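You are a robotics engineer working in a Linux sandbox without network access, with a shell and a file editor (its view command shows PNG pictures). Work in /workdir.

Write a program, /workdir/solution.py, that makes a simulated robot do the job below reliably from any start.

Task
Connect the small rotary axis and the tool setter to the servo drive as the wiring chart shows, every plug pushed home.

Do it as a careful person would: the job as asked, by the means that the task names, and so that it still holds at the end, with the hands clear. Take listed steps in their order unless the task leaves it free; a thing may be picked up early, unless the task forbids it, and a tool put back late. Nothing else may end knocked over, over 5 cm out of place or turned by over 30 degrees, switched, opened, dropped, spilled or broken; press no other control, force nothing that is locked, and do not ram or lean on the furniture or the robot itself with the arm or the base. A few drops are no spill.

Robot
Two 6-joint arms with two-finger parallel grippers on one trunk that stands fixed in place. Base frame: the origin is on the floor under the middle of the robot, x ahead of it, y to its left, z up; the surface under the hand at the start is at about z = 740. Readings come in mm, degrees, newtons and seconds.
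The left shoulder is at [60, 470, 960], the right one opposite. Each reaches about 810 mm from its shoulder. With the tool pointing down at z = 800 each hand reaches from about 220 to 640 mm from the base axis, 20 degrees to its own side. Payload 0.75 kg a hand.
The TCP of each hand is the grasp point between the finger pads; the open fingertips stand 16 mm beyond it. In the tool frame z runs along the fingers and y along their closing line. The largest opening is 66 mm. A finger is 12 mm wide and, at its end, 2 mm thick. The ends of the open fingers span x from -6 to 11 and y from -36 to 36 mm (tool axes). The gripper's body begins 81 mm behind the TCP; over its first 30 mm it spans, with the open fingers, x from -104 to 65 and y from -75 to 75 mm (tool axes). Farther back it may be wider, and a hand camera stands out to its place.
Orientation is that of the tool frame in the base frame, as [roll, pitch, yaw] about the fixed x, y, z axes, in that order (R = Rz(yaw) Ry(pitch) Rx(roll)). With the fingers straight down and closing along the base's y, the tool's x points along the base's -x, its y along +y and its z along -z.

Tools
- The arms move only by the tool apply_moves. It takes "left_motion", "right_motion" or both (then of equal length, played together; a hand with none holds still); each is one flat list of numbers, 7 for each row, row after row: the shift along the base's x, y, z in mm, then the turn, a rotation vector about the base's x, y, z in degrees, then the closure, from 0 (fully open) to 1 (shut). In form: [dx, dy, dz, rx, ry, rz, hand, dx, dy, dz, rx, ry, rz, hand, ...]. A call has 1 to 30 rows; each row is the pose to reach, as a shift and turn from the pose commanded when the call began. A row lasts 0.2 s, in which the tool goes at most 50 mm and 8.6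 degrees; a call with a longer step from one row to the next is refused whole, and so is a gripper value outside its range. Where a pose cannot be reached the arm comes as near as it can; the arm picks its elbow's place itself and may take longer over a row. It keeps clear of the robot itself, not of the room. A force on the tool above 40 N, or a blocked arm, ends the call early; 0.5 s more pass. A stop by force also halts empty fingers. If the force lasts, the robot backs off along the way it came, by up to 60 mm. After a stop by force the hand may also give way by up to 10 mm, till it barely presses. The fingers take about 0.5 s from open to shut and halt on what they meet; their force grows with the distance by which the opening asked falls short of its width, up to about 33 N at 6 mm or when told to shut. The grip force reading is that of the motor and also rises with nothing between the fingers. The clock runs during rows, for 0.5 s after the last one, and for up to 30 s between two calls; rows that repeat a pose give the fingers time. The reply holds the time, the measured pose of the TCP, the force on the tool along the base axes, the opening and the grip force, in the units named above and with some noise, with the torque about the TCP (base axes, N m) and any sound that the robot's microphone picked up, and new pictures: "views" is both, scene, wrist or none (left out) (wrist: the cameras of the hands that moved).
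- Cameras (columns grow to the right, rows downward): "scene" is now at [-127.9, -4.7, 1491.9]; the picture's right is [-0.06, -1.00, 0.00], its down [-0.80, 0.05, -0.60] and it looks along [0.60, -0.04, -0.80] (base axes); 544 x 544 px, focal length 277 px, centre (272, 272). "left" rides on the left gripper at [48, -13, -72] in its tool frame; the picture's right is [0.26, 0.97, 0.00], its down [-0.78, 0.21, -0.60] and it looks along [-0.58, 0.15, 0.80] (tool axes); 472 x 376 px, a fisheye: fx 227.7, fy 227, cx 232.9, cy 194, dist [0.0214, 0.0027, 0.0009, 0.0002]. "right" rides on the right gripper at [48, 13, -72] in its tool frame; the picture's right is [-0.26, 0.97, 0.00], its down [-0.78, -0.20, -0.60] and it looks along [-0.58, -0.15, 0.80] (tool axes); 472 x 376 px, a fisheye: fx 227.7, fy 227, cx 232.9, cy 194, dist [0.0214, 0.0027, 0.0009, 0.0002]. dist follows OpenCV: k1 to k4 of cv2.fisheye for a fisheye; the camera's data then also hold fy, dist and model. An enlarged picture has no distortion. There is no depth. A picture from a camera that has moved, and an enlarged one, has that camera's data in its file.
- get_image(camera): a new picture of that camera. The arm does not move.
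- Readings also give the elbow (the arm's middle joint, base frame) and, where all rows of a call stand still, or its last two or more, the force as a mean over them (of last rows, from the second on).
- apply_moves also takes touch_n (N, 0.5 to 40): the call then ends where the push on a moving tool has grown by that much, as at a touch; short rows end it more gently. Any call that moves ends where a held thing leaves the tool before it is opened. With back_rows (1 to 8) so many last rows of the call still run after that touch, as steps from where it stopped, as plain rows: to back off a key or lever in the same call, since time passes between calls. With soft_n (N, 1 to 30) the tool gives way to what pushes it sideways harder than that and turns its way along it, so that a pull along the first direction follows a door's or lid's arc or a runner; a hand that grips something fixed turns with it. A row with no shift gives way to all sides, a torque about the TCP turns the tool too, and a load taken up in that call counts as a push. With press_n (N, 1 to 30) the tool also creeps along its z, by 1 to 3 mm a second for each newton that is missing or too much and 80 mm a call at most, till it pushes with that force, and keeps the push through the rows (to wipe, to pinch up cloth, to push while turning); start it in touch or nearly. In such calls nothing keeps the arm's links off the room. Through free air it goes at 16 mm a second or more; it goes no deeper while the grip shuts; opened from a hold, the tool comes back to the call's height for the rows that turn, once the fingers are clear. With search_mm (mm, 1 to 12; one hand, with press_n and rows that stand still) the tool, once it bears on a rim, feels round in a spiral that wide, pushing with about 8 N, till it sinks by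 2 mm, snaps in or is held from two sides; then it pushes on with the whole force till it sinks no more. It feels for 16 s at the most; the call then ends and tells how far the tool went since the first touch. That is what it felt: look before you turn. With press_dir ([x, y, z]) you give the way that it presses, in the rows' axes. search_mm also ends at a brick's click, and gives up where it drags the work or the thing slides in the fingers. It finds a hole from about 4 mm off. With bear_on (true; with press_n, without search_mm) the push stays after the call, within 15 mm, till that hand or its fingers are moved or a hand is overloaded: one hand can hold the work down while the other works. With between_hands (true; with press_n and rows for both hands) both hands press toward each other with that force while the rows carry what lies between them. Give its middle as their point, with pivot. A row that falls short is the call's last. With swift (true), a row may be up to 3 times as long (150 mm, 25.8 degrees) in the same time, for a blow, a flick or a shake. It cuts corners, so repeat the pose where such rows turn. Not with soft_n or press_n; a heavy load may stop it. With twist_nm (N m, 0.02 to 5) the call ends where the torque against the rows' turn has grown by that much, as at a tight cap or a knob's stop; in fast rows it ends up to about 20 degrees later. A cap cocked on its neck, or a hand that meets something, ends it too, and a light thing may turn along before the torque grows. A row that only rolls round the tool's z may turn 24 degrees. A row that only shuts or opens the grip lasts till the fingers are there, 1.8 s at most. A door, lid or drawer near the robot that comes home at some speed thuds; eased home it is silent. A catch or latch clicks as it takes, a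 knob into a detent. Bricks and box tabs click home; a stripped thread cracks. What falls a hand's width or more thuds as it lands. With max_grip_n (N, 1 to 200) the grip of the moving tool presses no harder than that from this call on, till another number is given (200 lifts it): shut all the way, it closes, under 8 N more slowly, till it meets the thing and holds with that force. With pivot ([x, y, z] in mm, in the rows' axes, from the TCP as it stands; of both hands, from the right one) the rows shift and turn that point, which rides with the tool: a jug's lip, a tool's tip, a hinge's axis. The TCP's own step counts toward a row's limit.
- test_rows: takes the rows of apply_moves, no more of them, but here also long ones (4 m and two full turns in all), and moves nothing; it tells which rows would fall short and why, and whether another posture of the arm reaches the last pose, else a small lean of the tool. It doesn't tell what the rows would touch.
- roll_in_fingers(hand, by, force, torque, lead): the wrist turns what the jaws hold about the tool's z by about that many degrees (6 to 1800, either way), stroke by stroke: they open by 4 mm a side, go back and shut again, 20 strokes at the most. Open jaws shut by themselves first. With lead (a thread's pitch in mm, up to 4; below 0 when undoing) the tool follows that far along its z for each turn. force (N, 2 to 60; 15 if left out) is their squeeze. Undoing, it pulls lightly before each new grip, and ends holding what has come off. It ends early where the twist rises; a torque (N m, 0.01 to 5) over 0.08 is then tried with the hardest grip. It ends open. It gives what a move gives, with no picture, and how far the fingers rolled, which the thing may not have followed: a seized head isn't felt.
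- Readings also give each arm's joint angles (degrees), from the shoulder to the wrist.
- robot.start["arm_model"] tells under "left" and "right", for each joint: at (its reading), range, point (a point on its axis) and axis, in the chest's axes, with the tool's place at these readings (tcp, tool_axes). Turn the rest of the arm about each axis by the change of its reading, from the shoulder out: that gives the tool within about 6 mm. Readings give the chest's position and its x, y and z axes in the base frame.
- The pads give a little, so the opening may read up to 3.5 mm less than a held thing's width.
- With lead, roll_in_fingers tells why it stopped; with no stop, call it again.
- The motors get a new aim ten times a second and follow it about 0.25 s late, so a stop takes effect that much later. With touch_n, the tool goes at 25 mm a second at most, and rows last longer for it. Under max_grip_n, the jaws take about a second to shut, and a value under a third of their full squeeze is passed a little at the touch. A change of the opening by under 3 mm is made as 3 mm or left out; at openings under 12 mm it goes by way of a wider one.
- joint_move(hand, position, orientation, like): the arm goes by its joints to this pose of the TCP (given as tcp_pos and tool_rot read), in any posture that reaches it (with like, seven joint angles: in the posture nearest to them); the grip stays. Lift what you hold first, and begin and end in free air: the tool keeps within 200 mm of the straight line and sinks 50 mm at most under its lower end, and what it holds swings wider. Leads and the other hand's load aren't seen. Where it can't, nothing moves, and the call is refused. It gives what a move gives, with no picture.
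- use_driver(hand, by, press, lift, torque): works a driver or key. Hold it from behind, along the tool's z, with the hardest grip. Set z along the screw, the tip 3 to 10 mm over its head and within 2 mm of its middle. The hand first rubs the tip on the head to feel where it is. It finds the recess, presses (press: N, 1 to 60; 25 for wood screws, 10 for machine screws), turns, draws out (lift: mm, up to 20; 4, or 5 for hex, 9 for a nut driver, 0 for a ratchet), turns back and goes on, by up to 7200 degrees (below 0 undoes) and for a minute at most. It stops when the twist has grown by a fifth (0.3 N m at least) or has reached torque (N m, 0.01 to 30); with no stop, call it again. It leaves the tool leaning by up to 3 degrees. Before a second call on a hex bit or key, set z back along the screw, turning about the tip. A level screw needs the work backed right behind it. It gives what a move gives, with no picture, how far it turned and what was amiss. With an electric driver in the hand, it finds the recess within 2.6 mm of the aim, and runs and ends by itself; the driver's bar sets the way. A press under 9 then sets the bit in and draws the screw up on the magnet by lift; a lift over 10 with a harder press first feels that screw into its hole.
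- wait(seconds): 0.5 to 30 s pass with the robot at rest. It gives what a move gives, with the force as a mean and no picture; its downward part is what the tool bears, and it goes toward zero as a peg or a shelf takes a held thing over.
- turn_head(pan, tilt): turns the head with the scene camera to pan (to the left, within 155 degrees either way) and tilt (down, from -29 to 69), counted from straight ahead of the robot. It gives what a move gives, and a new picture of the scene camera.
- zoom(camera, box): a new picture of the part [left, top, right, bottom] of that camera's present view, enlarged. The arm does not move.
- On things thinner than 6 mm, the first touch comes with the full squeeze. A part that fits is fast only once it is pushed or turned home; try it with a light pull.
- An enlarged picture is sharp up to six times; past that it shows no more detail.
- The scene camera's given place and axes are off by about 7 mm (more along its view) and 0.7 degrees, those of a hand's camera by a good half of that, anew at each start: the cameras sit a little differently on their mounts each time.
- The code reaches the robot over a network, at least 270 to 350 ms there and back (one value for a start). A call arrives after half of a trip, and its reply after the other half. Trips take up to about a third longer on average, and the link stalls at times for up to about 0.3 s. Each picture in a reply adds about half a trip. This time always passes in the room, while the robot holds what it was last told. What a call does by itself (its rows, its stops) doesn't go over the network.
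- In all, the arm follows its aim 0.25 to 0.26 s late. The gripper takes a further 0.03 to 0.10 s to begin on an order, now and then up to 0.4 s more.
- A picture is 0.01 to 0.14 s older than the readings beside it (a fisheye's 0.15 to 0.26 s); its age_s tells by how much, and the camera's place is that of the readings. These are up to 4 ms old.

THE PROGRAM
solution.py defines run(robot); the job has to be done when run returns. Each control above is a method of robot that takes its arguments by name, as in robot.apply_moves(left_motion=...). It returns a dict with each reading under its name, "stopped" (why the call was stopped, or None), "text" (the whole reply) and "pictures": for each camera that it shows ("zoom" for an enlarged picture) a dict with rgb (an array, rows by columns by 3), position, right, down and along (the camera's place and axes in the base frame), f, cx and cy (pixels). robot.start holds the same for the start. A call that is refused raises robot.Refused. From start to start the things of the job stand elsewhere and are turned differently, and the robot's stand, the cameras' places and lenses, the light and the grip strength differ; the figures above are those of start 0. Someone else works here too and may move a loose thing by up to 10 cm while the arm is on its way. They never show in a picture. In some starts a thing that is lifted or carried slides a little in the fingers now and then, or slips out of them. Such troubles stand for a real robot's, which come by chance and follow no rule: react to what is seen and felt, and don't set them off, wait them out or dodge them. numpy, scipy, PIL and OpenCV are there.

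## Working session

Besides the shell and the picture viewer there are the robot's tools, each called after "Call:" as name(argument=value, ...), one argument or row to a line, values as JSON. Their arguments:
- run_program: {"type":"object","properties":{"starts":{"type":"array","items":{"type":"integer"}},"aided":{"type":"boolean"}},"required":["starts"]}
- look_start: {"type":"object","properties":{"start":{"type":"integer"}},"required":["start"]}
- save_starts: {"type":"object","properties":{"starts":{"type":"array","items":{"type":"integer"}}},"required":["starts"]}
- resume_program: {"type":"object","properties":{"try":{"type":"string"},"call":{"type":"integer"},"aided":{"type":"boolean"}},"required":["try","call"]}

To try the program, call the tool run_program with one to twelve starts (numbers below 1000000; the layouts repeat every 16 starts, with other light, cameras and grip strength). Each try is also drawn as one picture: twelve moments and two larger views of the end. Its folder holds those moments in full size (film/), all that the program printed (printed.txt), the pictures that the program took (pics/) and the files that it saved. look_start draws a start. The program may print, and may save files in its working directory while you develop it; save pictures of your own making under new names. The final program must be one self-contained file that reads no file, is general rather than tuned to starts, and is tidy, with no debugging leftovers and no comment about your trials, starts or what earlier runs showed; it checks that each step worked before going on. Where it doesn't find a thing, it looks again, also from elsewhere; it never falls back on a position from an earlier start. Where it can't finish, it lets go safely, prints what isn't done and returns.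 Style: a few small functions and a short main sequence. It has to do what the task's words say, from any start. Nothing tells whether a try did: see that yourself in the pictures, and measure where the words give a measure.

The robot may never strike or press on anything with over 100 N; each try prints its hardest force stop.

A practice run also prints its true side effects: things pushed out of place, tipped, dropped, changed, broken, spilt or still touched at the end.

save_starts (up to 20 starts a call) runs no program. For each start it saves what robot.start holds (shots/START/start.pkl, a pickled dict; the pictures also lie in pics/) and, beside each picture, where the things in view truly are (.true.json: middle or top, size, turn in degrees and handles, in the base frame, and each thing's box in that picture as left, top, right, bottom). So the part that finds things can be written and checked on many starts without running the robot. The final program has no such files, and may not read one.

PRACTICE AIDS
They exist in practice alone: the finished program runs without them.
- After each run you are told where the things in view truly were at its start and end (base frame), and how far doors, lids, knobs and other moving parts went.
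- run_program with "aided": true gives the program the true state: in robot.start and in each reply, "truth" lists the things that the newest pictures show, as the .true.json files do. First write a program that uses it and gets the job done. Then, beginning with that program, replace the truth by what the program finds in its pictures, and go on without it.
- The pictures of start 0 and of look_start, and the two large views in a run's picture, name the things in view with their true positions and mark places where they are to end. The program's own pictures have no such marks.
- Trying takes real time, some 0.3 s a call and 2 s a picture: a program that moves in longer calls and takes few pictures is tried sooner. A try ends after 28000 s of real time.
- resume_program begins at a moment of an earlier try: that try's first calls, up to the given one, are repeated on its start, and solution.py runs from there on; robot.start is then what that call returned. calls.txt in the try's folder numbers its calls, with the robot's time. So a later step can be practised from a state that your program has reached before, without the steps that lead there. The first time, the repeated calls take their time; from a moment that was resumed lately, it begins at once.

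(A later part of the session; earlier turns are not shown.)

```bash
cd /workdir; cat src/p2_fit.py
```

```text
# ---------------------------------------------------------------- fitting plugs and socket rings to a picture

def sample(image, pixels):
    pixels = pixels.astype('f4')
    return cv2.remap(image, pixels[..., 0], pixels[..., 1], cv2.INTER_LINEAR, borderMode=cv2.BORDER_REPLICATE)


def smooth(view):
    return cv2.GaussianBlur(view.rgb.astype('f4'), (0, 0), 0.8)


def colour_mask(view, colour):
    hue, saturation, value = cv2.split(cv2.cvtColor(smooth(view), cv2.COLOR_RGB2HSV))
    low, high, least = HUES[colour]
    glare = np.interp(value, (225, 252), (0, 1))   # bleaches all colours and turns orange toward yellow
    in_hue = (hue > low + 10 * glare * (colour == 'yellow')) & (hue < high + 12 * glare)
    return (in_hue & (saturation > least * (1 - glare / 2)) & (saturation * value > 14)).astype('u1')


def paint(image, pixels, value):
    cv2.fillConvexPoly(image, cv2.convexHull(np.round(pixels).astype('i4')), value)


def arc(view, part, along, radius, start=0, end=350, count=36):
    """Points round the part's axis; the angle counts from the side that faces the camera."""
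    facing = unit(across(view.position - part.point, part.axis))
    angles = np.radians(np.linspace(start, end, count))[:, None]
    return part.point + along * part.axis + radius * (np.cos(angles) * facing + np.sin(angles) * np.cross(part.axis, facing))


def tube(view, part, *ends):
    return np.vstack([arc(view, part, along, radius) for along, radius in ends])


def flank(view, part, rear, front, side, count):
    """One edge of the silhouette of a cone, whose ends are given as (along, radius)."""
    eye = view.position - part.point
    radius_at_eye = rear[1] + (front[1] - rear[1]) * (eye @ part.axis - rear[0]) / (front[0] - rear[0])
    angle = side * np.degrees(np.arccos(np.clip(radius_at_eye / length(across(eye, part.axis)), -1, 1)))
    return np.linspace(*(arc(view, part, *end, angle, angle, 1)[0] for end in (rear, front)), count)


def plug_outline(view, plug):
    curves = [arc(view, plug, 0, BODY_RADIUS, -65, 65, 30)]
    for side in (1, -1):
        curves += [curve[::-side] for curve in (
            flank(view, plug, (BODY_END + 1, BODY_RADIUS), (-1, BODY_RADIUS), side, 24),
            flank(view, plug, (BOOT_END + 0.5, 3.4), (BOOT_END + 6, 4.1), side, 10),
            arc(view, plug, BODY_END, BODY_RADIUS, side * 115, side * 85, 10))]
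    return curves


def plug_creases(view, plug):
    return [arc(view, plug, BODY_END, BODY_RADIUS, -60, 60, 24), arc(view, plug, BOOT_START, 6.35, -70, 70, 16),
            arc(view, plug, BOOT_END, 3.3, -80, 80, 12)]


def ring_outline(view, ring):
    return [arc(view, ring, 0, RING_RADIUS, 0, 355, 72), arc(view, ring, 0, HOLE_RADIUS, 350, 0)]


def plug_stencil(view, plug):
    """Where the lead's colour should (+) and should not (-) be, as convex patches painted in turn."""
    return [(tube(view, plug, (BOOT_END + 2, BODY_RADIUS + 3), (COLLAR_END, BODY_RADIUS + 3)), -0.8),
            (tube(view, plug, (BODY_END, BODY_RADIUS), (0, BODY_RADIUS)), 1),
            (tube(view, plug, (BOOT_START, 4.9), (BOOT_END, 3.3)), 2)]


def ring_stencil(view, ring):
    return [(arc(view, ring, 0, radius), value) for radius, value in ((RING_RADIUS + 3, -1), (RING_RADIUS, 1), (HOLE_RADIUS, -3))]


def match(view, mask, stencil, part, within):
    """The best score (1 at most) of the stencil, slid across the line of sight, and the part there."""
    middle, scale = view.project(part.point), view.scale(part.point)
    half, reach = int(45 * 1.5), int(within * 1.5)
    template = np.zeros((2 * half + 1,) * 2, 'f4')
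    for patch, value in stencil(view, part):
        paint(template, (view.project(patch) - middle) * 1.5 / scale + half, value)
    grid = np.mgrid[-half - reach:half + reach + 1, -half - reach:half + reach + 1].T * scale / 1.5 + middle
    scores = cv2.matchTemplate(sample(mask.astype('f4') * 2 - 1, grid), template, cv2.TM_CCORR) / abs(template).sum()
    _, score, _, (column, row) = cv2.minMaxLoc(scores)
    return score, Part(view.at_scale(grid[half + row, half + column], scale), part.axis)


def best_match(view, mask, stencil, parts, within):
    return max((match(view, mask, stencil, part, within) for part in parts), key=lambda found: found[0])


def nearer_and_farther(view, part, factors):
    return [Part(view.position + factor * (part.point - view.position), part.axis) for factor in factors]


def nudged(part, change):
    side = unit(np.cross(UP, part.axis))
    return Part(part.point + change[:3], unit(part.axis + np.radians(change[3:]) @ [side, np.cross(part.axis, side)]))


def nearest_edges(image, curve, reach, signed):
    """For each pixel of a curve: the normal, the nearest strong edge along it, and that edge's weight."""
    tangents = unit(np.gradient(curve, axis=0))
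    normals, steps = tangents[:, ::-1] * [1, -1], np.arange(-reach - 1, reach + 1.1, 0.5)
    lines = curve[:, None] + normals[:, None] * steps[:, None]
    profiles = np.mean([sample(image, lines + k * tangents[:, None]) for k in (-2, 0, 2)], axis=0)
    slopes, steps = profiles[:, :-2] - profiles[:, 2:], steps[1:-1]
    slopes = slopes if signed else abs(slopes)
    best = np.clip((slopes * np.exp(-0.5 * (steps / reach) ** 2)).argmax(1), 1, len(steps) - 2)
    before, peak, after = (slopes[np.arange(len(curve)), best + k] for k in (-1, 0, 1))
    offsets = steps[best] + 0.25 * np.clip((after - before) / np.maximum(2 * peak - before - after, 1e-6), -2, 2)
    inside = ((curve > 2) & (curve < len(image) - 3)).all(1)
    return normals, curve + normals * offsets[:, None], np.clip(peak / 3, 0, 1) * inside


def fit_edges(view, part, layers, reaches, hidden=None, prior=0.05):
    """Moves the part till its curves lie on the picture's edges; also gives the share of them that then do."""
    def curves(change):
        return [(view.project(curve), image, signed) for model, image, signed in layers for curve in model(view, nudged(part, change))]

    def misses(change):
        return ((np.vstack([curve for curve, _, _ in curves(change)]) - edges) * normals).sum(1)

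    change = np.zeros(5)
    for reach in reaches:
        found = [nearest_edges(image, curve, reach, signed) for curve, image, signed in curves(change)]
        normals, edges, weights = map(np.concatenate, zip(*found))
        if hidden is not None:
            weights = weights * (sample(hidden, edges[None])[0] == 0)
        change = least_squares(lambda c: np.append(weights * misses(c), prior * c), change, loss='cauchy', f_scale=reach / 4, max_nfev=8).x
    return nudged(part, change), np.mean((abs(misses(change)) < 0.7) & (weights > 0.5))


def fit_plug(view, colour, guess, within):
    """The plug near the guess in a close picture, or None."""
    guesses = nearer_and_farther(view, guess, (0.87, 0.94, 1, 1.07, 1.15))
    score, matched = best_match(view, colour_mask(view, colour), plug_stencil, guesses, within)
    tint = smooth(view) @ np.array(TINTS[colour], 'f4')
    floor = np.float32(np.percentile(tint, 25) - 10)   # keeps a lead of the opposite colour from giving edges
    layers = (plug_outline, np.maximum(tint, floor), True), (plug_creases, smooth(view).max(2), False)
    best, found = 0.42, None
    for start, reaches, stiffness in ((matched, (8, 5), 1), (matched, (16, 10, 6, 4), 0.05), (guess, (6, 4), 1)):
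        plug, _ = fit_edges(view, start, layers[:1], reaches, prior=np.array([0.05] * 4 + [stiffness]))
        plug, share = fit_edges(view, plug, layers, (4, 2, 2))
        if share > best and (abs(plug.point - guess.point) < [within + 15, within + 15, 22]).all() and plug.axis @ guess.axis > 0.8:
            best, found = share, plug
    plug, share = (found, best) if found else (plug, share); log('  fit_plug', f'#{view.number}', colour, plug.point, np.degrees(np.arctan2(plug.axis[1], plug.axis[0])), np.degrees(np.arcsin(plug.axis[2])), 'score', score, 'share', share, '' if found else 'NONE'); keep('plug', view, colour, guess, within, plug, share)  #DBG
    return found if score > 0.3 else None


def plug_cover(view, plug):
    cover = np.zeros(view.rgb.shape[:2], 'u1')
    paint(cover, view.project(tube(view, plug, (BODY_END, BODY_RADIUS + 0.7), (COLLAR_END, BODY_RADIUS + 0.7))), 1)
    paint(cover, view.project(tube(view, plug, (0, 5.2), (PIN_END, 5.2))), 1)
    return cover


def fit_ring(view, guess, hidden, in_plane):
    """The ring of a socket in a close picture, or None. With in_plane it is sought only nearby, in the plane of the guess."""
    grey = smooth(view).min(2)
    guesses, within = ([guess], 5) if in_plane else (nearer_and_farther(view, guess, (0.85, 0.92, 1, 1.08, 1.17)), 22)
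    score, ring = max((best_match(view, np.where(hidden, 0.5, grey > level), ring_stencil, guesses, within) for level in (45, 70, 105)),
                      key=lambda found: found[0])
    if in_plane:
        ring, = nearer_and_farther(view, ring, [(guess.point - view.position) @ guess.axis / ((ring.point - view.position) @ guess.axis)])
    prior = np.array([10, 0.05, 0.05, 10, 10]) if in_plane else 0.05
    ring, share = fit_edges(view, ring, [(ring_outline, grey, True)], (6, 3, 2, 2), hidden, prior)
    log('  fit_ring', f'#{view.number}', ring.point, np.degrees(ring.axis[1:]), 'score', score, 'share', share); keep('ring', view, guess, within, ring, share)  #DBG
    return ring if share > (0.35 if in_plane else 0.55) and ring.axis @ guess.axis > np.cos(np.radians(10)) else None


def find_rings(view):
    """The middle (in pixels) and the scale of every bright ring that shows whole."""
    grey, rings = smooth(view).min(2), []
    for level in (50, 70, 100, 130):
        outlines, tree = cv2.findContours((grey > level).astype('u1'), cv2.RETR_CCOMP, cv2.CHAIN_APPROX_NONE)
        for hole, parent in zip(outlines, tree[0][:, 3] if outlines else []):
            if parent >= 0 and len(hole) > 11:
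                middle, sizes, _ = cv2.fitEllipse(outlines[parent])
                area = np.pi / 4 * np.prod(sizes)
                if abs(cv2.contourArea(outlines[parent]) / area - 1) < 0.04 and 0.12 < cv2.contourArea(hole) / area < 0.35 \
                        and all(length(middle - other) > 5 for other, _ in rings):
                    rings.append((np.array(middle), max(sizes) / (2 * RING_RADIUS)))
    return rings


def find_fingertips(view, hand):
    """How far the hand's camera truly is from its given place (tool axes), from the corners of the open fingers."""
    grey, pixels = smooth(view).max(2), np.indices(view.rgb.shape[:2]).T
    tips, corners = hand.position + [[8, side * hand.gap / 2, 16] for side in (-1, 1)] @ hand.axes.T, []
    for tip, side in zip(tips, (-1, 1)):
        near = length(pixels - view.project(tip)) < 18 * view.scale(tip)
        dark = near & (grey < np.percentile(grey[near], [3, 75]).mean())
        _, labels = cv2.connectedComponents(cv2.morphologyEx(dark.astype('u1'), cv2.MORPH_OPEN, np.ones((3, 3), 'u1')))
        finger = pixels[labels == np.bincount(labels[labels > 0], minlength=1).argmax()]
        outward = view.project(tip) - view.project(tip + hand.axes @ [-4, 2 * side, -3])
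        corners.append(finger[(finger @ outward).argmax()])
    fit = least_squares(lambda shift: (view.project(tips - hand.axes @ shift) - corners).ravel(), np.zeros(3))
    log('  fingertips', hand.name, fit.x, abs(fit.fun).max()); keep('cal', view, hand.position, hand.axes, hand.gap, corners)  #DBG
    return fit.x if abs(fit.fun).max() < 6 and length(fit.x) < 25 else None


def distance_to_ring(view, plug):
    """How far ahead of a plug's body the ring lies that it stands in."""
    grey, hidden = smooth(view).min(2), plug_cover(view, plug)

    def contrast(along):
        inner, outer = (view.project(arc(view, plug, along, RING_RADIUS + margin, count=72))[None] for margin in (-0.6, 0.6))
        return (np.clip(sample(grey, inner) - sample(grey, outer), -40, 40) * (sample(hidden, inner) == 0)).sum()
    return max(np.arange(8, PIN_END, 0.25), key=contrast)
```

```bash
cd /workdir; cat src/p3_survey.py
```

```text
# ---------------------------------------------------------------- sockets, chart and loose plugs

def rows_of_sockets(points):
    """Sorts points into rows with the sockets' spacing, from left to right."""
    points = [p for p in sorted(points, key=lambda p: -p[1]) if any(abs(length(p - q) - SOCKET_PITCH) < 5 for q in points)]
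    breaks = [k for k in range(1, len(points)) if length(points[k] - points[k - 1]) > SOCKET_PITCH + 5]
    return np.split(np.array(points), breaks)


def find_panels(head):
    """The drive's four sockets and the axis's three, as the scene camera sees them."""
    points = []
    for y in (-300, -150, 0, 150, 300):
        view = head.look(np.array([510, y, SOCKET_Z]), 190)
        for pixel, scale in find_rings(view):
            point = view.at_height(pixel, SOCKET_Z)
            if abs(scale / view.scale(point) - 1) < 0.15 and all(length(point - other) > 10 for other in points):
                points.append(point)
    rows = rows_of_sockets(points)
    if sorted(map(len, rows)) != [3, 4]:
        raise Setback('the sockets were not all found')
    return rows


def face_on(view, image, middle, right, up, width, height, scale):
    """What a flat patch round this point looks like from straight ahead, with so many pixels to the mm."""
    downs, rights = np.mgrid[-height / 2:height / 2:1 / scale, -width / 2:width / 2:1 / scale]
    return sample(image, view.project(middle + rights[..., None] * right - downs[..., None] * up))


def word_shape(patch, last_of_two=False):
    """Light lettering on a dark patch, cropped and scaled so that the dot product of two of them tells their likeness."""
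    ink = patch > (np.percentile(patch, 20) + np.percentile(patch, 98)) / 2
    columns = np.flatnonzero(ink.any(0))
    if last_of_two:
        columns = columns[np.diff(columns).argmax() + 1:]
    patch, ink = (image[:, columns[0]:columns[-1] + 1] for image in (patch, ink))
    lines = np.flatnonzero(ink.mean(1) > 0.1)
    shape = cv2.resize(patch[lines[0]:lines[-1] + 1], (48, 12), interpolation=cv2.INTER_AREA).ravel()
    return unit(shape - shape.mean())


def read_panel(view, row):
    """The sockets of one row as a hand's camera sees them, and the word printed above each."""
    grey = smooth(view).min(2)
    rings = [fit_edges(view, Part(view.at_scale(*ring), AHEAD), [(ring_outline, grey, True)], (4, 2, 2)) for ring in find_rings(view)]
    for points in rows_of_sockets([ring.point for ring, share in rings if share > 0.5]):
        if len(points) == len(row) and length(points.mean(0) - row.mean(0)) < 70:
            right = unit(points[-1] - points[0])
            up = unit(np.cross(right, np.median([ring.axis for ring, share in rings if share > 0.5], axis=0)))
            patches = [face_on(view, grey, point + 25.5 * up, right, up, 53, 19, 4) for point in points]
            PATCHES.extend(patches)  #DBG
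            return points, [word_shape(patch) for patch in patches]
    raise Setback('a hand camera did not find its row of sockets')
PATCHES = []  #DBG


def read_chart(view, middle):
    """For each lead's colour, the last word of the label at either end of its line."""
    def flat(image):
        return face_on(view, image, middle, -LEFT, UP, 660, 300, 2)

    grey = flat(smooth(view).max(2))
    paper = cv2.morphologyEx(grey, cv2.MORPH_CLOSE, np.ones((101, 101), 'u1'))
    labels = []
    for outline in cv2.findContours((grey < 0.5 * paper).astype('u1'), cv2.RETR_EXTERNAL, cv2.CHAIN_APPROX_NONE)[0]:
        centre, (width, height), angle = cv2.minAreaRect(outline)
        width, height, angle = (height, width, angle - 90) if angle > 45 else (width, height, angle)
        if 170 < width < 380 and 40 < height < 90 and cv2.contourArea(outline) > 0.85 * width * height:
            level = cv2.warpAffine(grey, cv2.getRotationMatrix2D(centre, angle, 1), grey.shape[::-1])
            patch = cv2.getRectSubPix(level, (int(width) - 16, int(height) - 14), centre)
            PATCHES.append(patch)  #DBG
            labels.append((*np.round(centre).astype(int), word_shape(patch, last_of_two=True)))
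    labels.sort(key=lambda label: label[0])
    masks, chart = {colour: flat(colour_mask(view, colour)) for colour in TINTS}, {}
    columns = [sorted(column, key=lambda label: label[1]) for column in (labels[:4], labels[4:])]
    for (x0, y0, first), (x1, y1, second) in zip(*columns):
        line = np.s_[(y0 + y1) // 2 - 30:(y0 + y1) // 2 + 40, x0:x1]
        chart[max(TINTS, key=lambda colour: masks[colour][line].sum())] = first, second
    if len(labels) != 8 or len(chart) != 4:
        raise Setback('the chart could not be read')
    return chart


def lead_for_each_socket(chart, socket_words):
    colours, chart_words = zip(*((colour, word) for colour, words in chart.items() for word in words))
    likeness = np.array(socket_words) @ np.array(chart_words).T
    sockets, words = linear_sum_assignment(likeness, maximize=True)
    log('likeness', likeness[sockets, words] * 100, np.sort(likeness, 1)[:, -2] * 100)  #DBG
    if likeness[sockets, words].min() < 0.4:
        raise Setback('the labels of the sockets were not found on the chart')
    return [colours[k] for k in words]


def calibrate_camera(hand):
    for tilt in (70, 80, 60):
        hand.go(hand.shoulder + [340, -120 * hand.side, 90], attitude(AHEAD, tilt))
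        shift = find_fingertips(hand.look(WIDE), hand)
        if shift is not None:
            hand.camera_shift += shift
            return
    raise Setback(f'the {hand.name} camera did not find its fingertips')


def visit_panel(hand, row, aside):
    """Looks at a row of sockets from close by, sets the hand's offset by it and gives the sockets' words."""
    for height in (135, 90):
        hand.go(row.mean(0) + [-52, aside, height], attitude(AHEAD, 42))
    view = hand.look(WIDE)
    keep('panel', view, row)  #DBG
    hand.move(50 * UP)
    points, words = read_panel(view, row)
    hand.offset += row.mean(0) - points.mean(0)
    log('offset', hand.name, hand.offset, row)  #DBG
    return words


def survey(head, hands, aside):
    """The sockets from left to right, each with the hand that serves it and the colour that the chart gives it."""
    for hand in hands:
        hand.park()
    head.turn(aside / 4)
    rows = find_panels(head)
    chart_middle = np.vstack(rows).mean(0) + [200, 0, 130]
    chart, words = read_chart(head.look(chart_middle, 330), chart_middle), []
    for hand, row in zip(hands, rows):
        calibrate_camera(hand)
        words += visit_panel(hand, row, aside)
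        hand.park()
    colours = iter(lead_for_each_socket(chart, words))
    return [Socket(point, unit(np.cross(row[0] - row[-1], UP)), hand, next(colours)) for hand, row in zip(hands, rows) for point in row]


def table_mask(view, colour, sockets):
    """Where the colour shows on the table before the devices, whose glossy fronts mirror it."""
    mask = colour_mask(view, colour)
    points = view.at_height(np.argwhere(mask)[:, ::-1], TABLE_Z + 12)
    mask[mask > 0] = (clearance(points, sockets) > 0) & (points[:, 0] > BEAM_FRONT) & (abs(points[:, 1]) < 700)
    return mask


def trace_lead(views, colour, sockets):
    """The points of a 2 mm grid over the table that this lead covers."""
    points = [view.at_height(np.argwhere(table_mask(view, colour, sockets))[:, ::-1], TABLE_Z + CABLE_RADIUS) for view in views]
    return np.unique(np.round(np.vstack(points) / 2), axis=0) * 2


def cable_near(trace, guess, within):
    """The stretch of cable nearest to the guess, or None."""
    gaps = length(trace - guess.point)
    points = trace[length(trace - trace[gaps.argmin()]) < 12] if (gaps < within).any() else []
    if len(points) < 15:
        return None
    middle, axis = points.mean(0), np.linalg.eigh(np.cov(points.T))[1][:, -1]
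    return Part(middle + (guess.point - middle) @ axis * axis, np.copysign(1, axis @ guess.axis) * axis)


def follow_cable(trace, plug):
    """Stretches of a plug's cable, one after the other; where it is hidden, it is taken to run straight on."""
    stretch = Part(plug.point + BOOT_END * plug.axis, plug.axis)
    for _ in range(12):
        guess = Part(stretch.point - 14 * stretch.axis, stretch.axis)
        seen = cable_near(trace, guess, 10)
        stretch = seen or guess
        if seen:
            yield seen


def find_plugs(view, colour, sockets):
    """What looks like a plug of this colour lying on the table."""
    mask, grey = table_mask(view, colour, sockets), smooth(view).min(2)
    thickness = cv2.distanceTransform(cv2.morphologyEx(mask, cv2.MORPH_CLOSE, np.ones((5, 5), 'u1')), cv2.DIST_L2, 5)
    for _ in range(20):
        _, radius, _, pixel = cv2.minMaxLoc(thickness)
        point = view.at_height(np.array(pixel), TABLE_Z + BODY_RADIUS)
        scale = abs(view.scale(point))
        cv2.circle(thickness, pixel, int(2 * radius + 8 * scale), 0, -1)
        if 4 < radius / scale < 13 and min(*pixel, len(mask) - max(pixel)) > 32 * scale:
            guesses = [Part(point - BODY_END / 2 * level_axis(yaw), level_axis(yaw)) for yaw in range(0, 360, 6)]
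            score, plug = best_match(view, mask, plug_stencil, guesses, 8)
            collar = sample(grey, view.project(tube(view, plug, (4, 5), (8, 5)))[None])
            score -= 0.25 * (np.percentile(collar, 80) < np.median(grey))
            yield Loose(colour, Part(view.at_height(view.project(plug.point), point[2]), plug.axis), score)


def middle_of(plug):
    return plug.point + BODY_END / 2 * plug.axis


def read_table(views, sockets):
    """The best seen of the plugs that are missing, the points that each lead covers, and the loops of finished leads with a fixed end."""
    found = [loose for view in views for colour in HUES for loose in find_plugs(view, colour, sockets) if loose.score > 0.55]
    missing, plugs = [socket.colour for socket in sockets if not socket.filled], []
    for loose in sorted(found, key=lambda loose: -loose.score):
        gaps = [length(middle_of(loose.plug) - middle_of(other.plug)) - (28 if other.colour == loose.colour else 12) for other in plugs]
        if loose.colour in missing and min(gaps, default=1) > 0:
            missing.remove(loose.colour)
            plugs.append(loose)
            log('  loose', loose.colour, loose.plug.point, round(yaw_of(loose.plug.axis)), loose.score)  #DBG
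    traces, colours = {colour: trace_lead(views, colour, sockets) for colour in HUES}, [socket.colour for socket in sockets]
    loops = [np.vstack([socket.point, traces[socket.colour][length(traces[socket.colour] - socket.point) < 190]])
             for socket in sockets if socket.filled and colours.count(socket.colour) == 1]
    return Table(plugs, traces, [cv2.convexHull(loop[:, :2].astype('f4')) for loop in loops])


def look_over_sockets(views, sockets):
    """Notes which sockets have a plug of their colour standing in them, and doubts those whose plug stands out."""
    for socket in sockets:
        view = min(views, key=lambda view: length(view.project(socket.point) - len(view.rgb) / 2))
        score, plug = match(view, colour_mask(view, socket.colour), plug_stencil, socket.seat, 7)
        out = (socket.seat.point - view.at_height(view.project(plug.point), SOCKET_Z)) @ socket.axis
        socket.filled |= score > 0.6
        socket.home &= score > 0.6 and out < 3
        SCORES.append((score * 100, out * (score > 0.6)))  #DBG
    log('  sockets', *np.array(SCORES[-7:]).T)  #DBG
SCORES = []  #DBG
```

```bash
cd /workdir; cat src/p4_plan.py
```

```text
# ---------------------------------------------------------------- choosing grasps

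@dataclass
class Grasp:
    hand: Hand
    along: float
    tilt: float
    roll: float
    radius: float = BODY_RADIUS   # of what it takes

    @property
    def opening(self):
        return np.interp(self.radius, (CABLE_RADIUS, BODY_RADIUS), (20, 29))

    def pose(self, part):
        """Where the open hand takes the part; on the table the lower finger of a rolled hand stops it short."""
        axes, short = attitude(part.axis, self.tilt, self.roll), BODY_RADIUS - self.radius
        if on_table(part.point):
            short += (self.opening / 2 + 2) * np.tan(np.radians(abs(self.roll)))
        return part.point + self.along * part.axis - axes @ (PAD + [0, 0, short]), axes


def on_table(point):
    return point[2] < TABLE_Z + 30


def gripper_points(opening):
    """Points on the outside of the fingers, their rail and the two camera housings, in tool axes."""
    points = [(x, side * (opening / 2 + np.interp(z, (-30, 16), (21, 2))), z) for z in np.linspace(-55, 16, 9)
              for x in np.linspace(np.interp(z, (-55, 16), (-28, -2)), np.interp(z, (-55, 16), (28, 8)), 3) for side in (-1, 1)]
    points += product((-35, -10, 15), np.linspace(-75, 75, 11), (-72, -95))
    points += product((35, 50, 65), (-33, 0, 33), (-60, -95))
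    points += product((-108, -60), (-21, 21), (-100, -140))
    return np.array(points)


def clearance(points, sockets, own=None):
    """How far points are from the row of devices and from the plugs that stand in them, but for that of one socket."""
    last = sockets[-1]
    depth = (points - last.point) @ unit(np.cross(sockets[0].point - last.point, UP))
    distances = [-depth, points[..., 2] - BOX_TOP - np.clip(depth, 0, 30), last.point[1] - 45 - points[..., 1]]
    nearest = np.max(distances, axis=0)
    for socket in sockets:
        if socket.filled and socket is not own:
            along = np.clip((points - socket.point) @ socket.axis, -50, 0)
            nearest = np.minimum(nearest, length(points - socket.point - np.multiply.outer(along, socket.axis)) - BODY_RADIUS)
    return nearest


def arm_strain(hand, position, axes):
    """How near a pose takes the arm to the end of its reach, or the wrist to the end of its turn."""
    arm = position - hand.offset - WRIST_TO_TCP * axes[:, 2] - hand.shoulder
    forearm = arm / 2 - unit(across(UP, unit(arm))) * np.sqrt(max(ARM_LINK ** 2 - arm @ arm / 4, 0))
    bend = np.cross(forearm, axes[:, 2]) @ axes
    roughly = yaw_of(-axes[:, 0]) - yaw_of(arm)
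    last_joint = roughly + (180 - np.degrees(np.arctan2(bend[0], bend[1])) - roughly) % 360 - 180
    return np.interp(length(arm), (500, 560, 580, 900), (0, 1, 5, 200)) + max(abs(last_joint) - 160, abs(yaw_of(-axes[:, 0])) - 145, 0)


def strain(grasp, part, sockets, own=None):
    """How awkward a grasp is: for the arm, by lack of room for the gripper, and by being like one that failed."""
    hand, (position, axes), outline = grasp.hand, grasp.pose(part), gripper_points(grasp.opening)
    points = position + outline @ axes.T
    crowding = 1 + 0.08 * length(outline - PAD) - clearance(points, sockets, own)
    in_beam = ([BEAM_FRONT, BEAM_TOP] - (points - hand.offset)[:, ::2]).min(1)
    failures = sum(length(position - there) < 20 and abs(axes - turned).max() < 0.15 for there, turned in hand.failed)
    return arm_strain(hand, position, axes) + max(crowding.max(), in_beam.max(), 0) + 3 * failures


def clutter(grasp, part, colour, table):
    """How much of other leads lies where the fingers come down and shut."""
    offsets = np.vstack([table.traces[other] for other in HUES if other != colour]) - part.point - grasp.along * part.axis
    sideways = abs(offsets @ np.cross(UP, part.axis)) - grasp.opening / 2
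    return min(0.4 * ((abs(offsets @ part.axis) < 7) & (sideways > -4) & (sideways < 2)).sum(), 6)


def fenced(point, table):
    """How far to the right a point must go to be out of a loop, or 0: a plug that is lifted from in there winds its cable round it."""
    x, y, _ = point + 15 * LEFT
    return max((y - loop[..., 1].min() + 10 for loop in table.loops if cv2.pointPolygonTest(loop, (x, y), True) > 3), default=0)


def plan_insertion(socket, sockets, tilt):
    """The least strain, and the roll for it, of pushing a plug home that is held at this tilt."""
    return min((strain(Grasp(socket.hand, -9, tilt, roll), socket.seat, sockets, socket) + 0.045 * abs(roll), roll) for roll in range(-50, 51, 5))


def plan_grasp(loose, socket, sockets, table):
    """The cost of the cheapest grasp that serves both to pick the plug up and to push it home, and that grasp."""
    options = []
    for tilt in (TILT, 13, 19, 30):
        insertion, _ = plan_insertion(socket, sockets, tilt)
        for along, roll in product((-9, -13, -5), range(-18, 19, 6)):
            grasp = Grasp(socket.hand, along, tilt, roll)
            plainness = 0.08 * abs(roll) + 0.1 * abs(along + 9) + 0.04 * abs(tilt - TILT)
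            options.append((strain(grasp, loose.plug, sockets) + clutter(grasp, loose.plug, loose.colour, table) + plainness + insertion / 3, grasp))
    cost, grasp = min(options, key=lambda option: option[0])
    return cost + 8 * bool(fenced(middle_of(loose.plug), table)), grasp


def plan_pinch(loose, sockets, table, hands):
    """The cheapest grasp, by either hand, on the cable near a plug, and the stretch of cable that it takes."""
    options, way = [], -50 * AHEAD - fenced(middle_of(loose.plug), table) * LEFT
    for stretch in follow_cable(table.traces[loose.colour], loose.plug):
        remoteness = length(stretch.point - loose.plug.point) / 30 + fenced(stretch.point + 10 * LEFT, table)
        for hand, facing, tilt, roll in product(hands, (1, -1), (0, 15, 30), range(-30, 31, 6)):
            grasp, cable = Grasp(hand, 0, tilt, roll, CABLE_RADIUS), Part(stretch.point, facing * stretch.axis)
            plainness = 0.12 * abs(roll) + 0.02 * tilt + strain(grasp, Part(cable.point + way, cable.axis), sockets) / 2
            options.append((strain(grasp, cable, sockets) + clutter(grasp, cable, loose.colour, table) + plainness + remoteness, grasp, cable))
    if not options:
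        raise Setback(f'the {loose.colour} cable was not found')
    log('  pinch cost', min(o[0] for o in options))  #DBG
    return min(options, key=lambda option: option[0])[1:]


def plan_tow(loose, hand, pinch, cable, sockets, table):
    """The shift and turn of the pinched cable that draw its plug to where this hand can easily take it."""
    plug, options = loose.plug, []
    inside, takes = fenced(middle_of(plug), table), [Grasp(hand, -9, *lean) for lean in ((TILT, 0), (13, -18), (13, 18))]
    for ahead, left, yaw in product(range(-150, 101, 25), range(-160, 161, 32), (0, -25, 25, -50, 50)):
        way, turn = np.array([ahead, left, 0]), turn_between(AHEAD, level_axis(yaw))
        place, goal = (Part(cable.point + way + turn @ (part.point - cable.point), turn @ part.axis) for part in (plug, cable))
        cost = abs(length(way) - 60) / 50 + abs(yaw) / 30 + max(way @ plug.axis + 20, 0) / 40 + strain(pinch, goal, sockets)
        cost += np.interp(sockets[0].point[0] - place.point[0], (0, 100, 210, 310), (15, 0, 0, 10))
        cost += sum(max(55 - length(middle_of(place) - middle_of(other.plug)), 0) / 8 for other in table.plugs if other is not loose)
        cost += fenced(place.point, table) + bool(inside) * max(place.point[1] - plug.point[1] + inside, 0) / 3
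        cost += min(strain(take, place, sockets) + 0.08 * abs(take.roll) for take in takes) + clutter(takes[0], place, loose.colour, table) / 4
        options.append((cost, way, yaw * UP))
    log('  tow cost', min(o[0] for o in options), 'inside', inside)  #DBG
    return min(options, key=lambda option: option[0])[1:]
```

```bash
cd /workdir; cat src/p5_act.py
```

```text
# ---------------------------------------------------------------- handling one plug

def see_plug(hand, colour, guess, within, box=CLOSE_UP):
    view = hand.look(box)
    plug = fit_plug(view, colour, guess, within)
    if plug is None:
        raise Setback(f'the {colour} plug is not where it was')
    return plug, view


def see_held_plug(hand, colour):
    """Checks that the last move went through, and looks how the plug now sits in the fingers."""
    if hand.gap < 3:
        raise Setback(f'the {colour} plug slipped out of the fingers')
    plug, view = see_plug(hand, colour, hand.absolute(hand.held), 10)
    hand.held = hand.relative(plug)
    return plug, view


def travel(ways):
    """Carries held plugs: each hand goes its way, given as a shift and a turn."""
    link = next(iter(ways)).link
    link.move(ways, step=20)
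    if link.reading['stopped']:
        raise Setback('a plug was not carried all the way: ' + link.reading['stopped'])


def reach_for(grasp, part):
    """Brings the open fingers over a part; the grasp counts as failed till something is gripped."""
    hand = grasp.hand
    hand.opening = grasp.opening
    position, axes = grasp.pose(part)
    hand.failed.append((position, axes))
    for way in ([-40, 0, 110], [-22, 0, 50]):
        hand.go(position + way, axes)
        if hand.link.reading['stopped'] or length(position + way - hand.position) > 50:
            raise Setback(f'the {hand.name} hand did not get there')


def descend(hand, position, axes):
    """Comes down between whatever lies beside the fingers; over the table, till they bear lightly on it."""
    down = unit(across(axes[:, 2], np.cross(UP, axes[:, 1]) / length(axes[:2, 1])))
    for height in (20, 12):
        hand.go(position - height * down, axes)
    hand.go(position + 12 * on_table(position - 15 * UP) * down, axes, step=3, touch_n=12)


def shut(hand, least):
    """Shuts in two stages, which gives a rolled hand the time to sink as its lower finger comes in."""
    for opening in (hand.opening - 9, 0):
        hand.open_to(opening)
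    if not least < hand.gap < 18:
        raise Setback(f'the {hand.name} hand did not get a grip')


def pick(grasp, colour, plug):
    """Steers the fingers round the plug by the hand's camera and shuts them."""
    hand = grasp.hand
    reach_for(grasp, plug)
    plug, _ = see_plug(hand, colour, plug, 35, WIDE)
    for slack in (1, 1, 1.3):
        position, axes = grasp.pose(plug)
        hand.go(position + [-12, 0, 30], axes)
        plug, _ = see_plug(hand, colour, plug, 10, WIDE)
        descend(hand, grasp.pose(plug)[0], axes)
        plug, _ = see_plug(hand, colour, plug, 10)
        miss = (grasp.pose(plug)[0] - hand.position) @ hand.axes
        log('  miss', miss)  #DBG
        if (abs(miss) < np.array([4, 5, 3.5]) * slack).all():
            point, axis = hand.relative(plug)
            hand.held = Part(point * [1, 0, 1], axis)
            shut(hand, 10)
            see_held_plug(hand, colour)
            log('  gripped', hand.held.point + (PAD - hand.held.point) @ hand.held.axis * hand.held.axis, hand.held.axis * 100, hand.gap)  #DBG
            return hand.failed.pop()
        hand.move([-10, 0, 75])
    raise Setback(f'the fingers did not get round the {colour} plug')


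def let_go(hand, way):
    hand.held = None
    hand.open_to(29)
    hand.move(way)


def see_cable(hand, colour, guess, within, sockets):
    view = hand.look(WIDE)
    cable = cable_near(trace_lead([view], colour, sockets), guess, within)
    log('  cable', f'#{view.number}', *((cable.point, yaw_of(cable.axis)) if cable else ())); keep('cable', view, cable or guess)  #DBG
    if cable is None or cable.axis @ guess.axis < 0.8:
        raise Setback(f'the {colour} cable is not where it was')
    return cable


def tow(loose, taker, sockets, table, hands):
    """Pinches a plug's cable and draws the plug along the table to where a hand can take it better."""
    grasp, cable = plan_pinch(loose, sockets, table, hands)
    hand, (way, turn) = grasp.hand, plan_tow(loose, taker, grasp, cable, sockets, table)
    log('TOW', loose.colour, loose.plug.point, hand.name, 'at', cable.point, yaw_of(cable.axis), 'tilt', grasp.tilt, 'roll', grasp.roll, 'by', way, turn[2])  #DBG
    reach_for(grasp, cable)
    cable = see_cable(hand, loose.colour, cable, 30, sockets)
    position, axes = grasp.pose(cable)
    hand.go(position + [-12, 0, 30], axes)
    descend(hand, grasp.pose(see_cable(hand, loose.colour, cable, 12, sockets))[0], axes)
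    shut(hand, 0.7)
    hand.failed.pop()
    hand.move(way * [0.15, 0, 0] + 35 * UP, step=10)
    hand.move(way * [0.15, 0.8, 0], step=5, touch_n=16)
    hand.move(way * [0.7, 0.2, 0], turn, step=5, touch_n=16)
    hand.move(-40 * UP, step=5, touch_n=12)
    let_go(hand, 100 * UP)


def aim(socket, sockets):
    """Checks how the plug sits in the fingers, and gives the hand's pose for it just before its socket."""
    hand = socket.hand
    see_held_plug(hand, socket.colour)
    tilt, along = np.degrees(np.arcsin(hand.held.axis[2])), (PAD - hand.held.point) @ hand.held.axis
    if not (0 < tilt < 42 and -20 < along < 1):
        raise Setback(f'the {socket.colour} plug has moved too far in the fingers')
    axes = attitude(socket.axis, tilt, plan_insertion(socket, sockets, tilt)[1])
    log('  held', along, tilt, 'depth', (hand.held.point + along * hand.held.axis)[2], 'roll', plan_insertion(socket, sockets, tilt)[1], 'gap', hand.gap, hand.read('gripper_force'))  #DBG
    return socket.point - PIN_END * socket.axis - axes @ hand.held.point, axes


def lift_lead(lead, sockets):
    """Brings the ends of a lead before their sockets together, so that none swings free; the second one waits aside."""
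    rises = {socket.hand: np.interp(socket.point[0] - socket.hand.position[0], (60, 160), (-35, 10)) * AHEAD + 95 * UP for socket in lead}
    travel({hand: (rise, np.zeros(3)) for hand, rise in rises.items()})
    ways = {}
    for socket, aside in zip(lead, (0, 290)):
        position, axes = aim(socket, sockets)
        position += (lead[0].point - socket.point) * LEFT + [-95, aside, 40]
        ways[socket.hand] = socket.hand.way_to(position, axes)
    travel(ways)


def approach(socket, sockets):
    """Brings the held plug before its socket from above and behind, over the plugs that are in already."""
    position, axes = aim(socket, sockets)
    for distance, height in ((80, 40), (62, 14), (48, 3)):
        travel({socket.hand: socket.hand.way_to(position - distance * socket.axis + height * UP, axes)})


def line_up(socket):
    """Steers the pin to just before the hole, always moving forward so that the joints' play stays taken up. Gives the ring."""
    hand, ring, known = socket.hand, Part(socket.point, socket.axis), False
    for distance in (37, 28, 20, 12, 5):
        plug, view = see_held_plug(hand, socket.colour)
        seen = fit_ring(view, ring, plug_cover(view, plug), known and distance < 20)
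        ring, known = seen or ring, known or seen is not None
        if not known and distance < 28:
            raise Setback(f'the socket for the {socket.colour} plug was not seen')
        upright = turn_between(ring.axis, socket.axis)   # the wrist is not quite turned as it reads
        turn = turn_between(plug.axis, ring.axis) if distance > 10 else np.eye(3)
        tip = hand.position + turn @ (plug.point + PIN_END * plug.axis - hand.position)
        log('  tip-ring', upright @ (plug.point + PIN_END * plug.axis - ring.point), 'angle', np.degrees(upright @ plug.axis - socket.axis)[1:])  #DBG
        goal = hand.position + upright @ (ring.point - tip) - distance * socket.axis
        hand.move(goal - hand.position, turn_vector(turn), step=5)
    log('  final miss', goal - hand.position)  #DBG
    return ring if length(across(goal - hand.position, socket.axis)) < 3 else None


def push_home(socket, ring):
    """Feels the pin into the hole, then pushes harder, keeping the plug straight by the camera, till it clicks or stands firm deep in."""
    hand, firm = socket.hand, 0
    hand.link.clicked = False
    first, most = hand.position, 0  #DBG
    hand.move((0, 0, 0), press_n=10, press_dir=socket.axis.tolist(), search_mm=4)
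    for step in range(26):
        plug, _ = see_held_plug(hand, socket.colour)
        pin, lever = plug.point + PIN_END * plug.axis - ring.point, PIN_END - (PAD - hand.held.point) @ hand.held.axis
        push = -hand.force @ socket.axis
        firm += push > 22 and pin @ ring.axis > 7
        log('  push', step, 'pin', pin, 'e', across(lever * plug.axis, ring.axis)[1:], 'lever', lever); most = max(most, -hand.force[0])  #DBG
        if hand.link.clicked or firm > 3 or length(across(pin, ring.axis)) > 6 or lever < PIN_END - 1:
            break
        hand.move(hand.lead_for(np.clip(27 - push, -2, 2.5) * socket.axis) + 0.8 * across(lever * plug.axis, ring.axis))
    log('PUSH', socket.colour, hand.name, 'clicked', hand.link.clicked, 'steps', step, 'travel', (hand.position - first) @ socket.axis, 'most', most, 'pin', pin, 'lever', lever)  #DBG
    hand.relax()
    return hand.link.clicked or firm > 3


def back_off(socket):
    hand = socket.hand
    for way in (-25 * socket.axis, -50 * socket.axis + 50 * UP):
        hand.move(way, step=10)


def plug_in(socket, sockets):
    """Puts the held plug home and lets go of it."""
    hand = socket.hand
    for _ in range(3):
        approach(socket, sockets)
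        ring = line_up(socket)
        if ring and push_home(socket, ring):
            socket.filled = True
            let_go(hand, -55 * hand.axes[:, 2] + 10 * UP)
            return inspect(socket)
        back_off(socket)
    raise Setback(f'the {socket.colour} plug did not go home')


def inspect(socket):
    """Looks from where the hand is whether the socket holds its plug, and whether that is home. Gives the plug."""
    view = socket.hand.look(WIDE)
    plug = fit_plug(view, socket.colour, socket.seat, 20)
    socket.filled = plug is not None
    socket.home = socket.filled and distance_to_ring(view, plug) < SEATED + 2.5
    log('INSPECT', socket.colour, socket.hand.name, socket.home, plug and distance_to_ring(view, plug))  #DBG
    return plug


def check_socket(socket, sockets):
    """Has a close look at a socket in doubt; a plug that stands in it but is not home is drawn out and put in anew."""
    hand, grasp = socket.hand, Grasp(socket.hand, -9, TILT, plan_insertion(socket, sockets, TILT)[1])
    log('CHECK', socket.colour, hand.name)  #DBG
    position, axes = grasp.pose(socket.seat)
    hand.opening = 40
    for height in (45, 10):
        hand.go(position - 50 * axes[:, 2] + height * UP, axes)
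    plug = inspect(socket)
    if socket.filled and not socket.home:
        socket.tries += 1
        pick(grasp, socket.colour, plug)
        socket.filled = False
        back_off(socket)
        plug_in(socket, sockets)
    hand.park()


# ---------------------------------------------------------------- the job

def look_round(head, hands, sockets):
    """With the hands out of the way, notes which sockets are filled and gives pictures of the table."""
    for hand in hands:
        hand.park()
    middle = np.mean([socket.point for socket in sockets], axis=0)
    views = [head.look(np.array([middle[0] - 140, middle[1] + y, TABLE_Z]), 220) for y in (-240, 30, 300)]
    for view in views: keep('table', view)  #DBG
    look_over_sockets(views, sockets)
    return views


def look_with_hands(hands):
    """Pictures of the table from above, for a plug that the scene camera does not show well."""
    views = []
    for hand in hands:
        for y in (400, 230, 60):
            hand.go(np.array([330, hand.side * y, TABLE_Z + 190]), attitude(AHEAD, -10))
            views.append(hand.look(WIDE))
            keep('table', views[-1])  #DBG
        hand.park()
    return views


def ends_of(lead, table):
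    """The loose plugs of a lead, from right to left like its sockets."""
    return sorted((loose for loose in table.plugs if loose.colour == lead[0].colour), key=lambda loose: loose.plug.point[1])


def well_seen(lead, table):
    return sum(loose.score > 0.7 for loose in ends_of(lead, table)) == len(lead)


def hindrance(lead, sockets, table):
    """How much the lead, once it is in, would lie over the other loose plugs and narrow the room at the other sockets."""
    right, left = lead[0].point, lead[-1].point
    points = [loose.plug.point for loose in table.plugs if loose.colour != lead[0].colour]
    covering = sum(max(1 - (right[0] - x) / 250, 0) * max(1 - max(right[1] - y, y - left[1], 0) / 80, 0) for x, y, _ in points)
    after = [replace(socket, filled=True) if socket in lead else socket for socket in sockets]
    narrowing = [plan_insertion(socket, after, TILT)[0] - plan_insertion(socket, sockets, TILT)[0] for socket in after if not socket.filled]
    return covering + sum(narrowing)


def next_lead(sockets, table):
    """Of the leads in plain view: one with a single loose end, else one that is fenced in, else the least hindering."""
    def rank(lead):
        free = not any(fenced(middle_of(loose.plug), table) for loose in ends_of(lead, table))
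        return not well_seen(lead, table), len(lead), free, hindrance(lead, sockets, table)
    log('  rank', *[f'{lead[0].colour} {np.array(rank(lead))}' for lead in open_leads(sockets)])  #DBG
    return min(open_leads(sockets), key=rank)


def work_on(lead, sockets, table, hands):
    """Draws a plug that is awkward to take to a better place, or else plugs the lead in."""
    ends = ends_of(lead, table)
    if len(ends) != len(lead):
        raise Setback(f'an end of the {lead[0].colour} lead was not found')
    plans = [plan_grasp(loose, socket, sockets, table) for socket, loose in zip(lead, ends)]
    log('  cost', [round(float(cost), 1) for cost, _ in plans])  #DBG
    for loose, (cost, grasp) in zip(ends, plans):
        if cost > 3.5 + lead[0].tries:
            return tow(loose, grasp.hand, sockets, table, hands)
    for loose, (_, grasp) in zip(ends, plans):
        log('PLUG', loose.colour, loose.plug.point, grasp.hand.name, 'along', grasp.along, 'tilt', grasp.tilt, 'roll', grasp.roll)  #DBG
        pick(grasp, loose.colour, loose.plug)
    lift_lead(lead, sockets)
    for socket in lead:
        plug_in(socket, sockets)
        socket.hand.park()


def open_leads(sockets):
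    """The empty sockets that are still worth a try, lead by lead, each from right to left."""
    leads = [[socket for socket in sockets[::-1] if socket.colour == colour and not socket.filled] for colour in HUES]
    return [lead for lead in leads if lead and max(socket.tries for socket in lead) < MOST_TRIES]


def in_doubt(sockets):
    return [socket for socket in sockets if socket.filled and not socket.home and socket.tries < MOST_TRIES]


def take_step(head, hands, sockets):
    """Settles the sockets in doubt and works on one lead. Tells whether there was anything left to do."""
    views = look_round(head, hands, sockets)
    for socket in in_doubt(sockets):
        check_socket(socket, sockets)
    if not open_leads(sockets):
        return bool(in_doubt(sockets))
    table = read_table(views, sockets)
    lead = next_lead(sockets, table)
    for socket in lead:
        socket.tries += 1
    if not well_seen(lead, table):
        table = table._replace(plugs=read_table(views + look_with_hands(hands), sockets).plugs)
    work_on(lead, sockets, table, hands)
    return True


def free_hand(hand, sockets):
    """After a setback: lays down what the hand still holds, well before the sockets, and lifts it clear."""
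    ahead = sockets[0].axis
    if hand.held and hand.gap > 3 and not on_table(hand.position):
        hand.move(-max(130 - (sockets[0].point - hand.position) @ ahead, 0) * ahead, step=10)
        plug = hand.absolute(hand.held)
        axes = turn_between(plug.axis, unit(across(plug.axis, UP))) @ hand.axes
        position = np.append(plug.point[:2], TABLE_Z + BODY_RADIUS) - axes @ hand.held.point
        hand.go(position + 42 * UP, axes, step=20)
        descend(hand, position, axes)
    if hand.held or hand.position[2] < BOX_TOP + 30:
        let_go(hand, 100 * UP - 20 * ahead)


def find_sockets(head, hands):
    for aside in (0, 25, -25):
        try:
            return survey(head, hands, aside)
        except Setback as setback:
            print(setback)
            log('SETBACK', setback)  #DBG
    return []


def run(robot):
    link = Link(robot)
    head, hands = Head(link), [Hand(link, 'left'), Hand(link, 'right')]
    sockets = find_sockets(head, hands)
    for _ in range(MOST_STEPS if sockets else 0):
        try:
            if not take_step(head, hands, sockets):
                break
        except (Setback, robot.Refused) as setback:
            print(setback)
            log('SETBACK', setback)  #DBG
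            for hand in hands:
                free_hand(hand, sockets)
    for hand in hands:
        hand.park()
    left_over = [f'socket {k} from the left ({socket.colour})' for k, socket in enumerate(sockets, 1) if not socket.home]
    print('Not done: ' + (', '.join(left_over) or 'nothing is plugged in') if left_over or not sockets else 'All seven plugs are home.')
_run = run  #DBG
def run(robot):  #DBG
    try: _run(robot)  #DBG
    except Exception: log('CRASH', traceback.format_exc()); print(traceback.format_exc())  #DBG
    finally: open('log.txt', 'w').write('\n'.join(LOG) + '\n'); pickle.dump(KEPT, open('out.pkl', 'wb'))  #DBG
```

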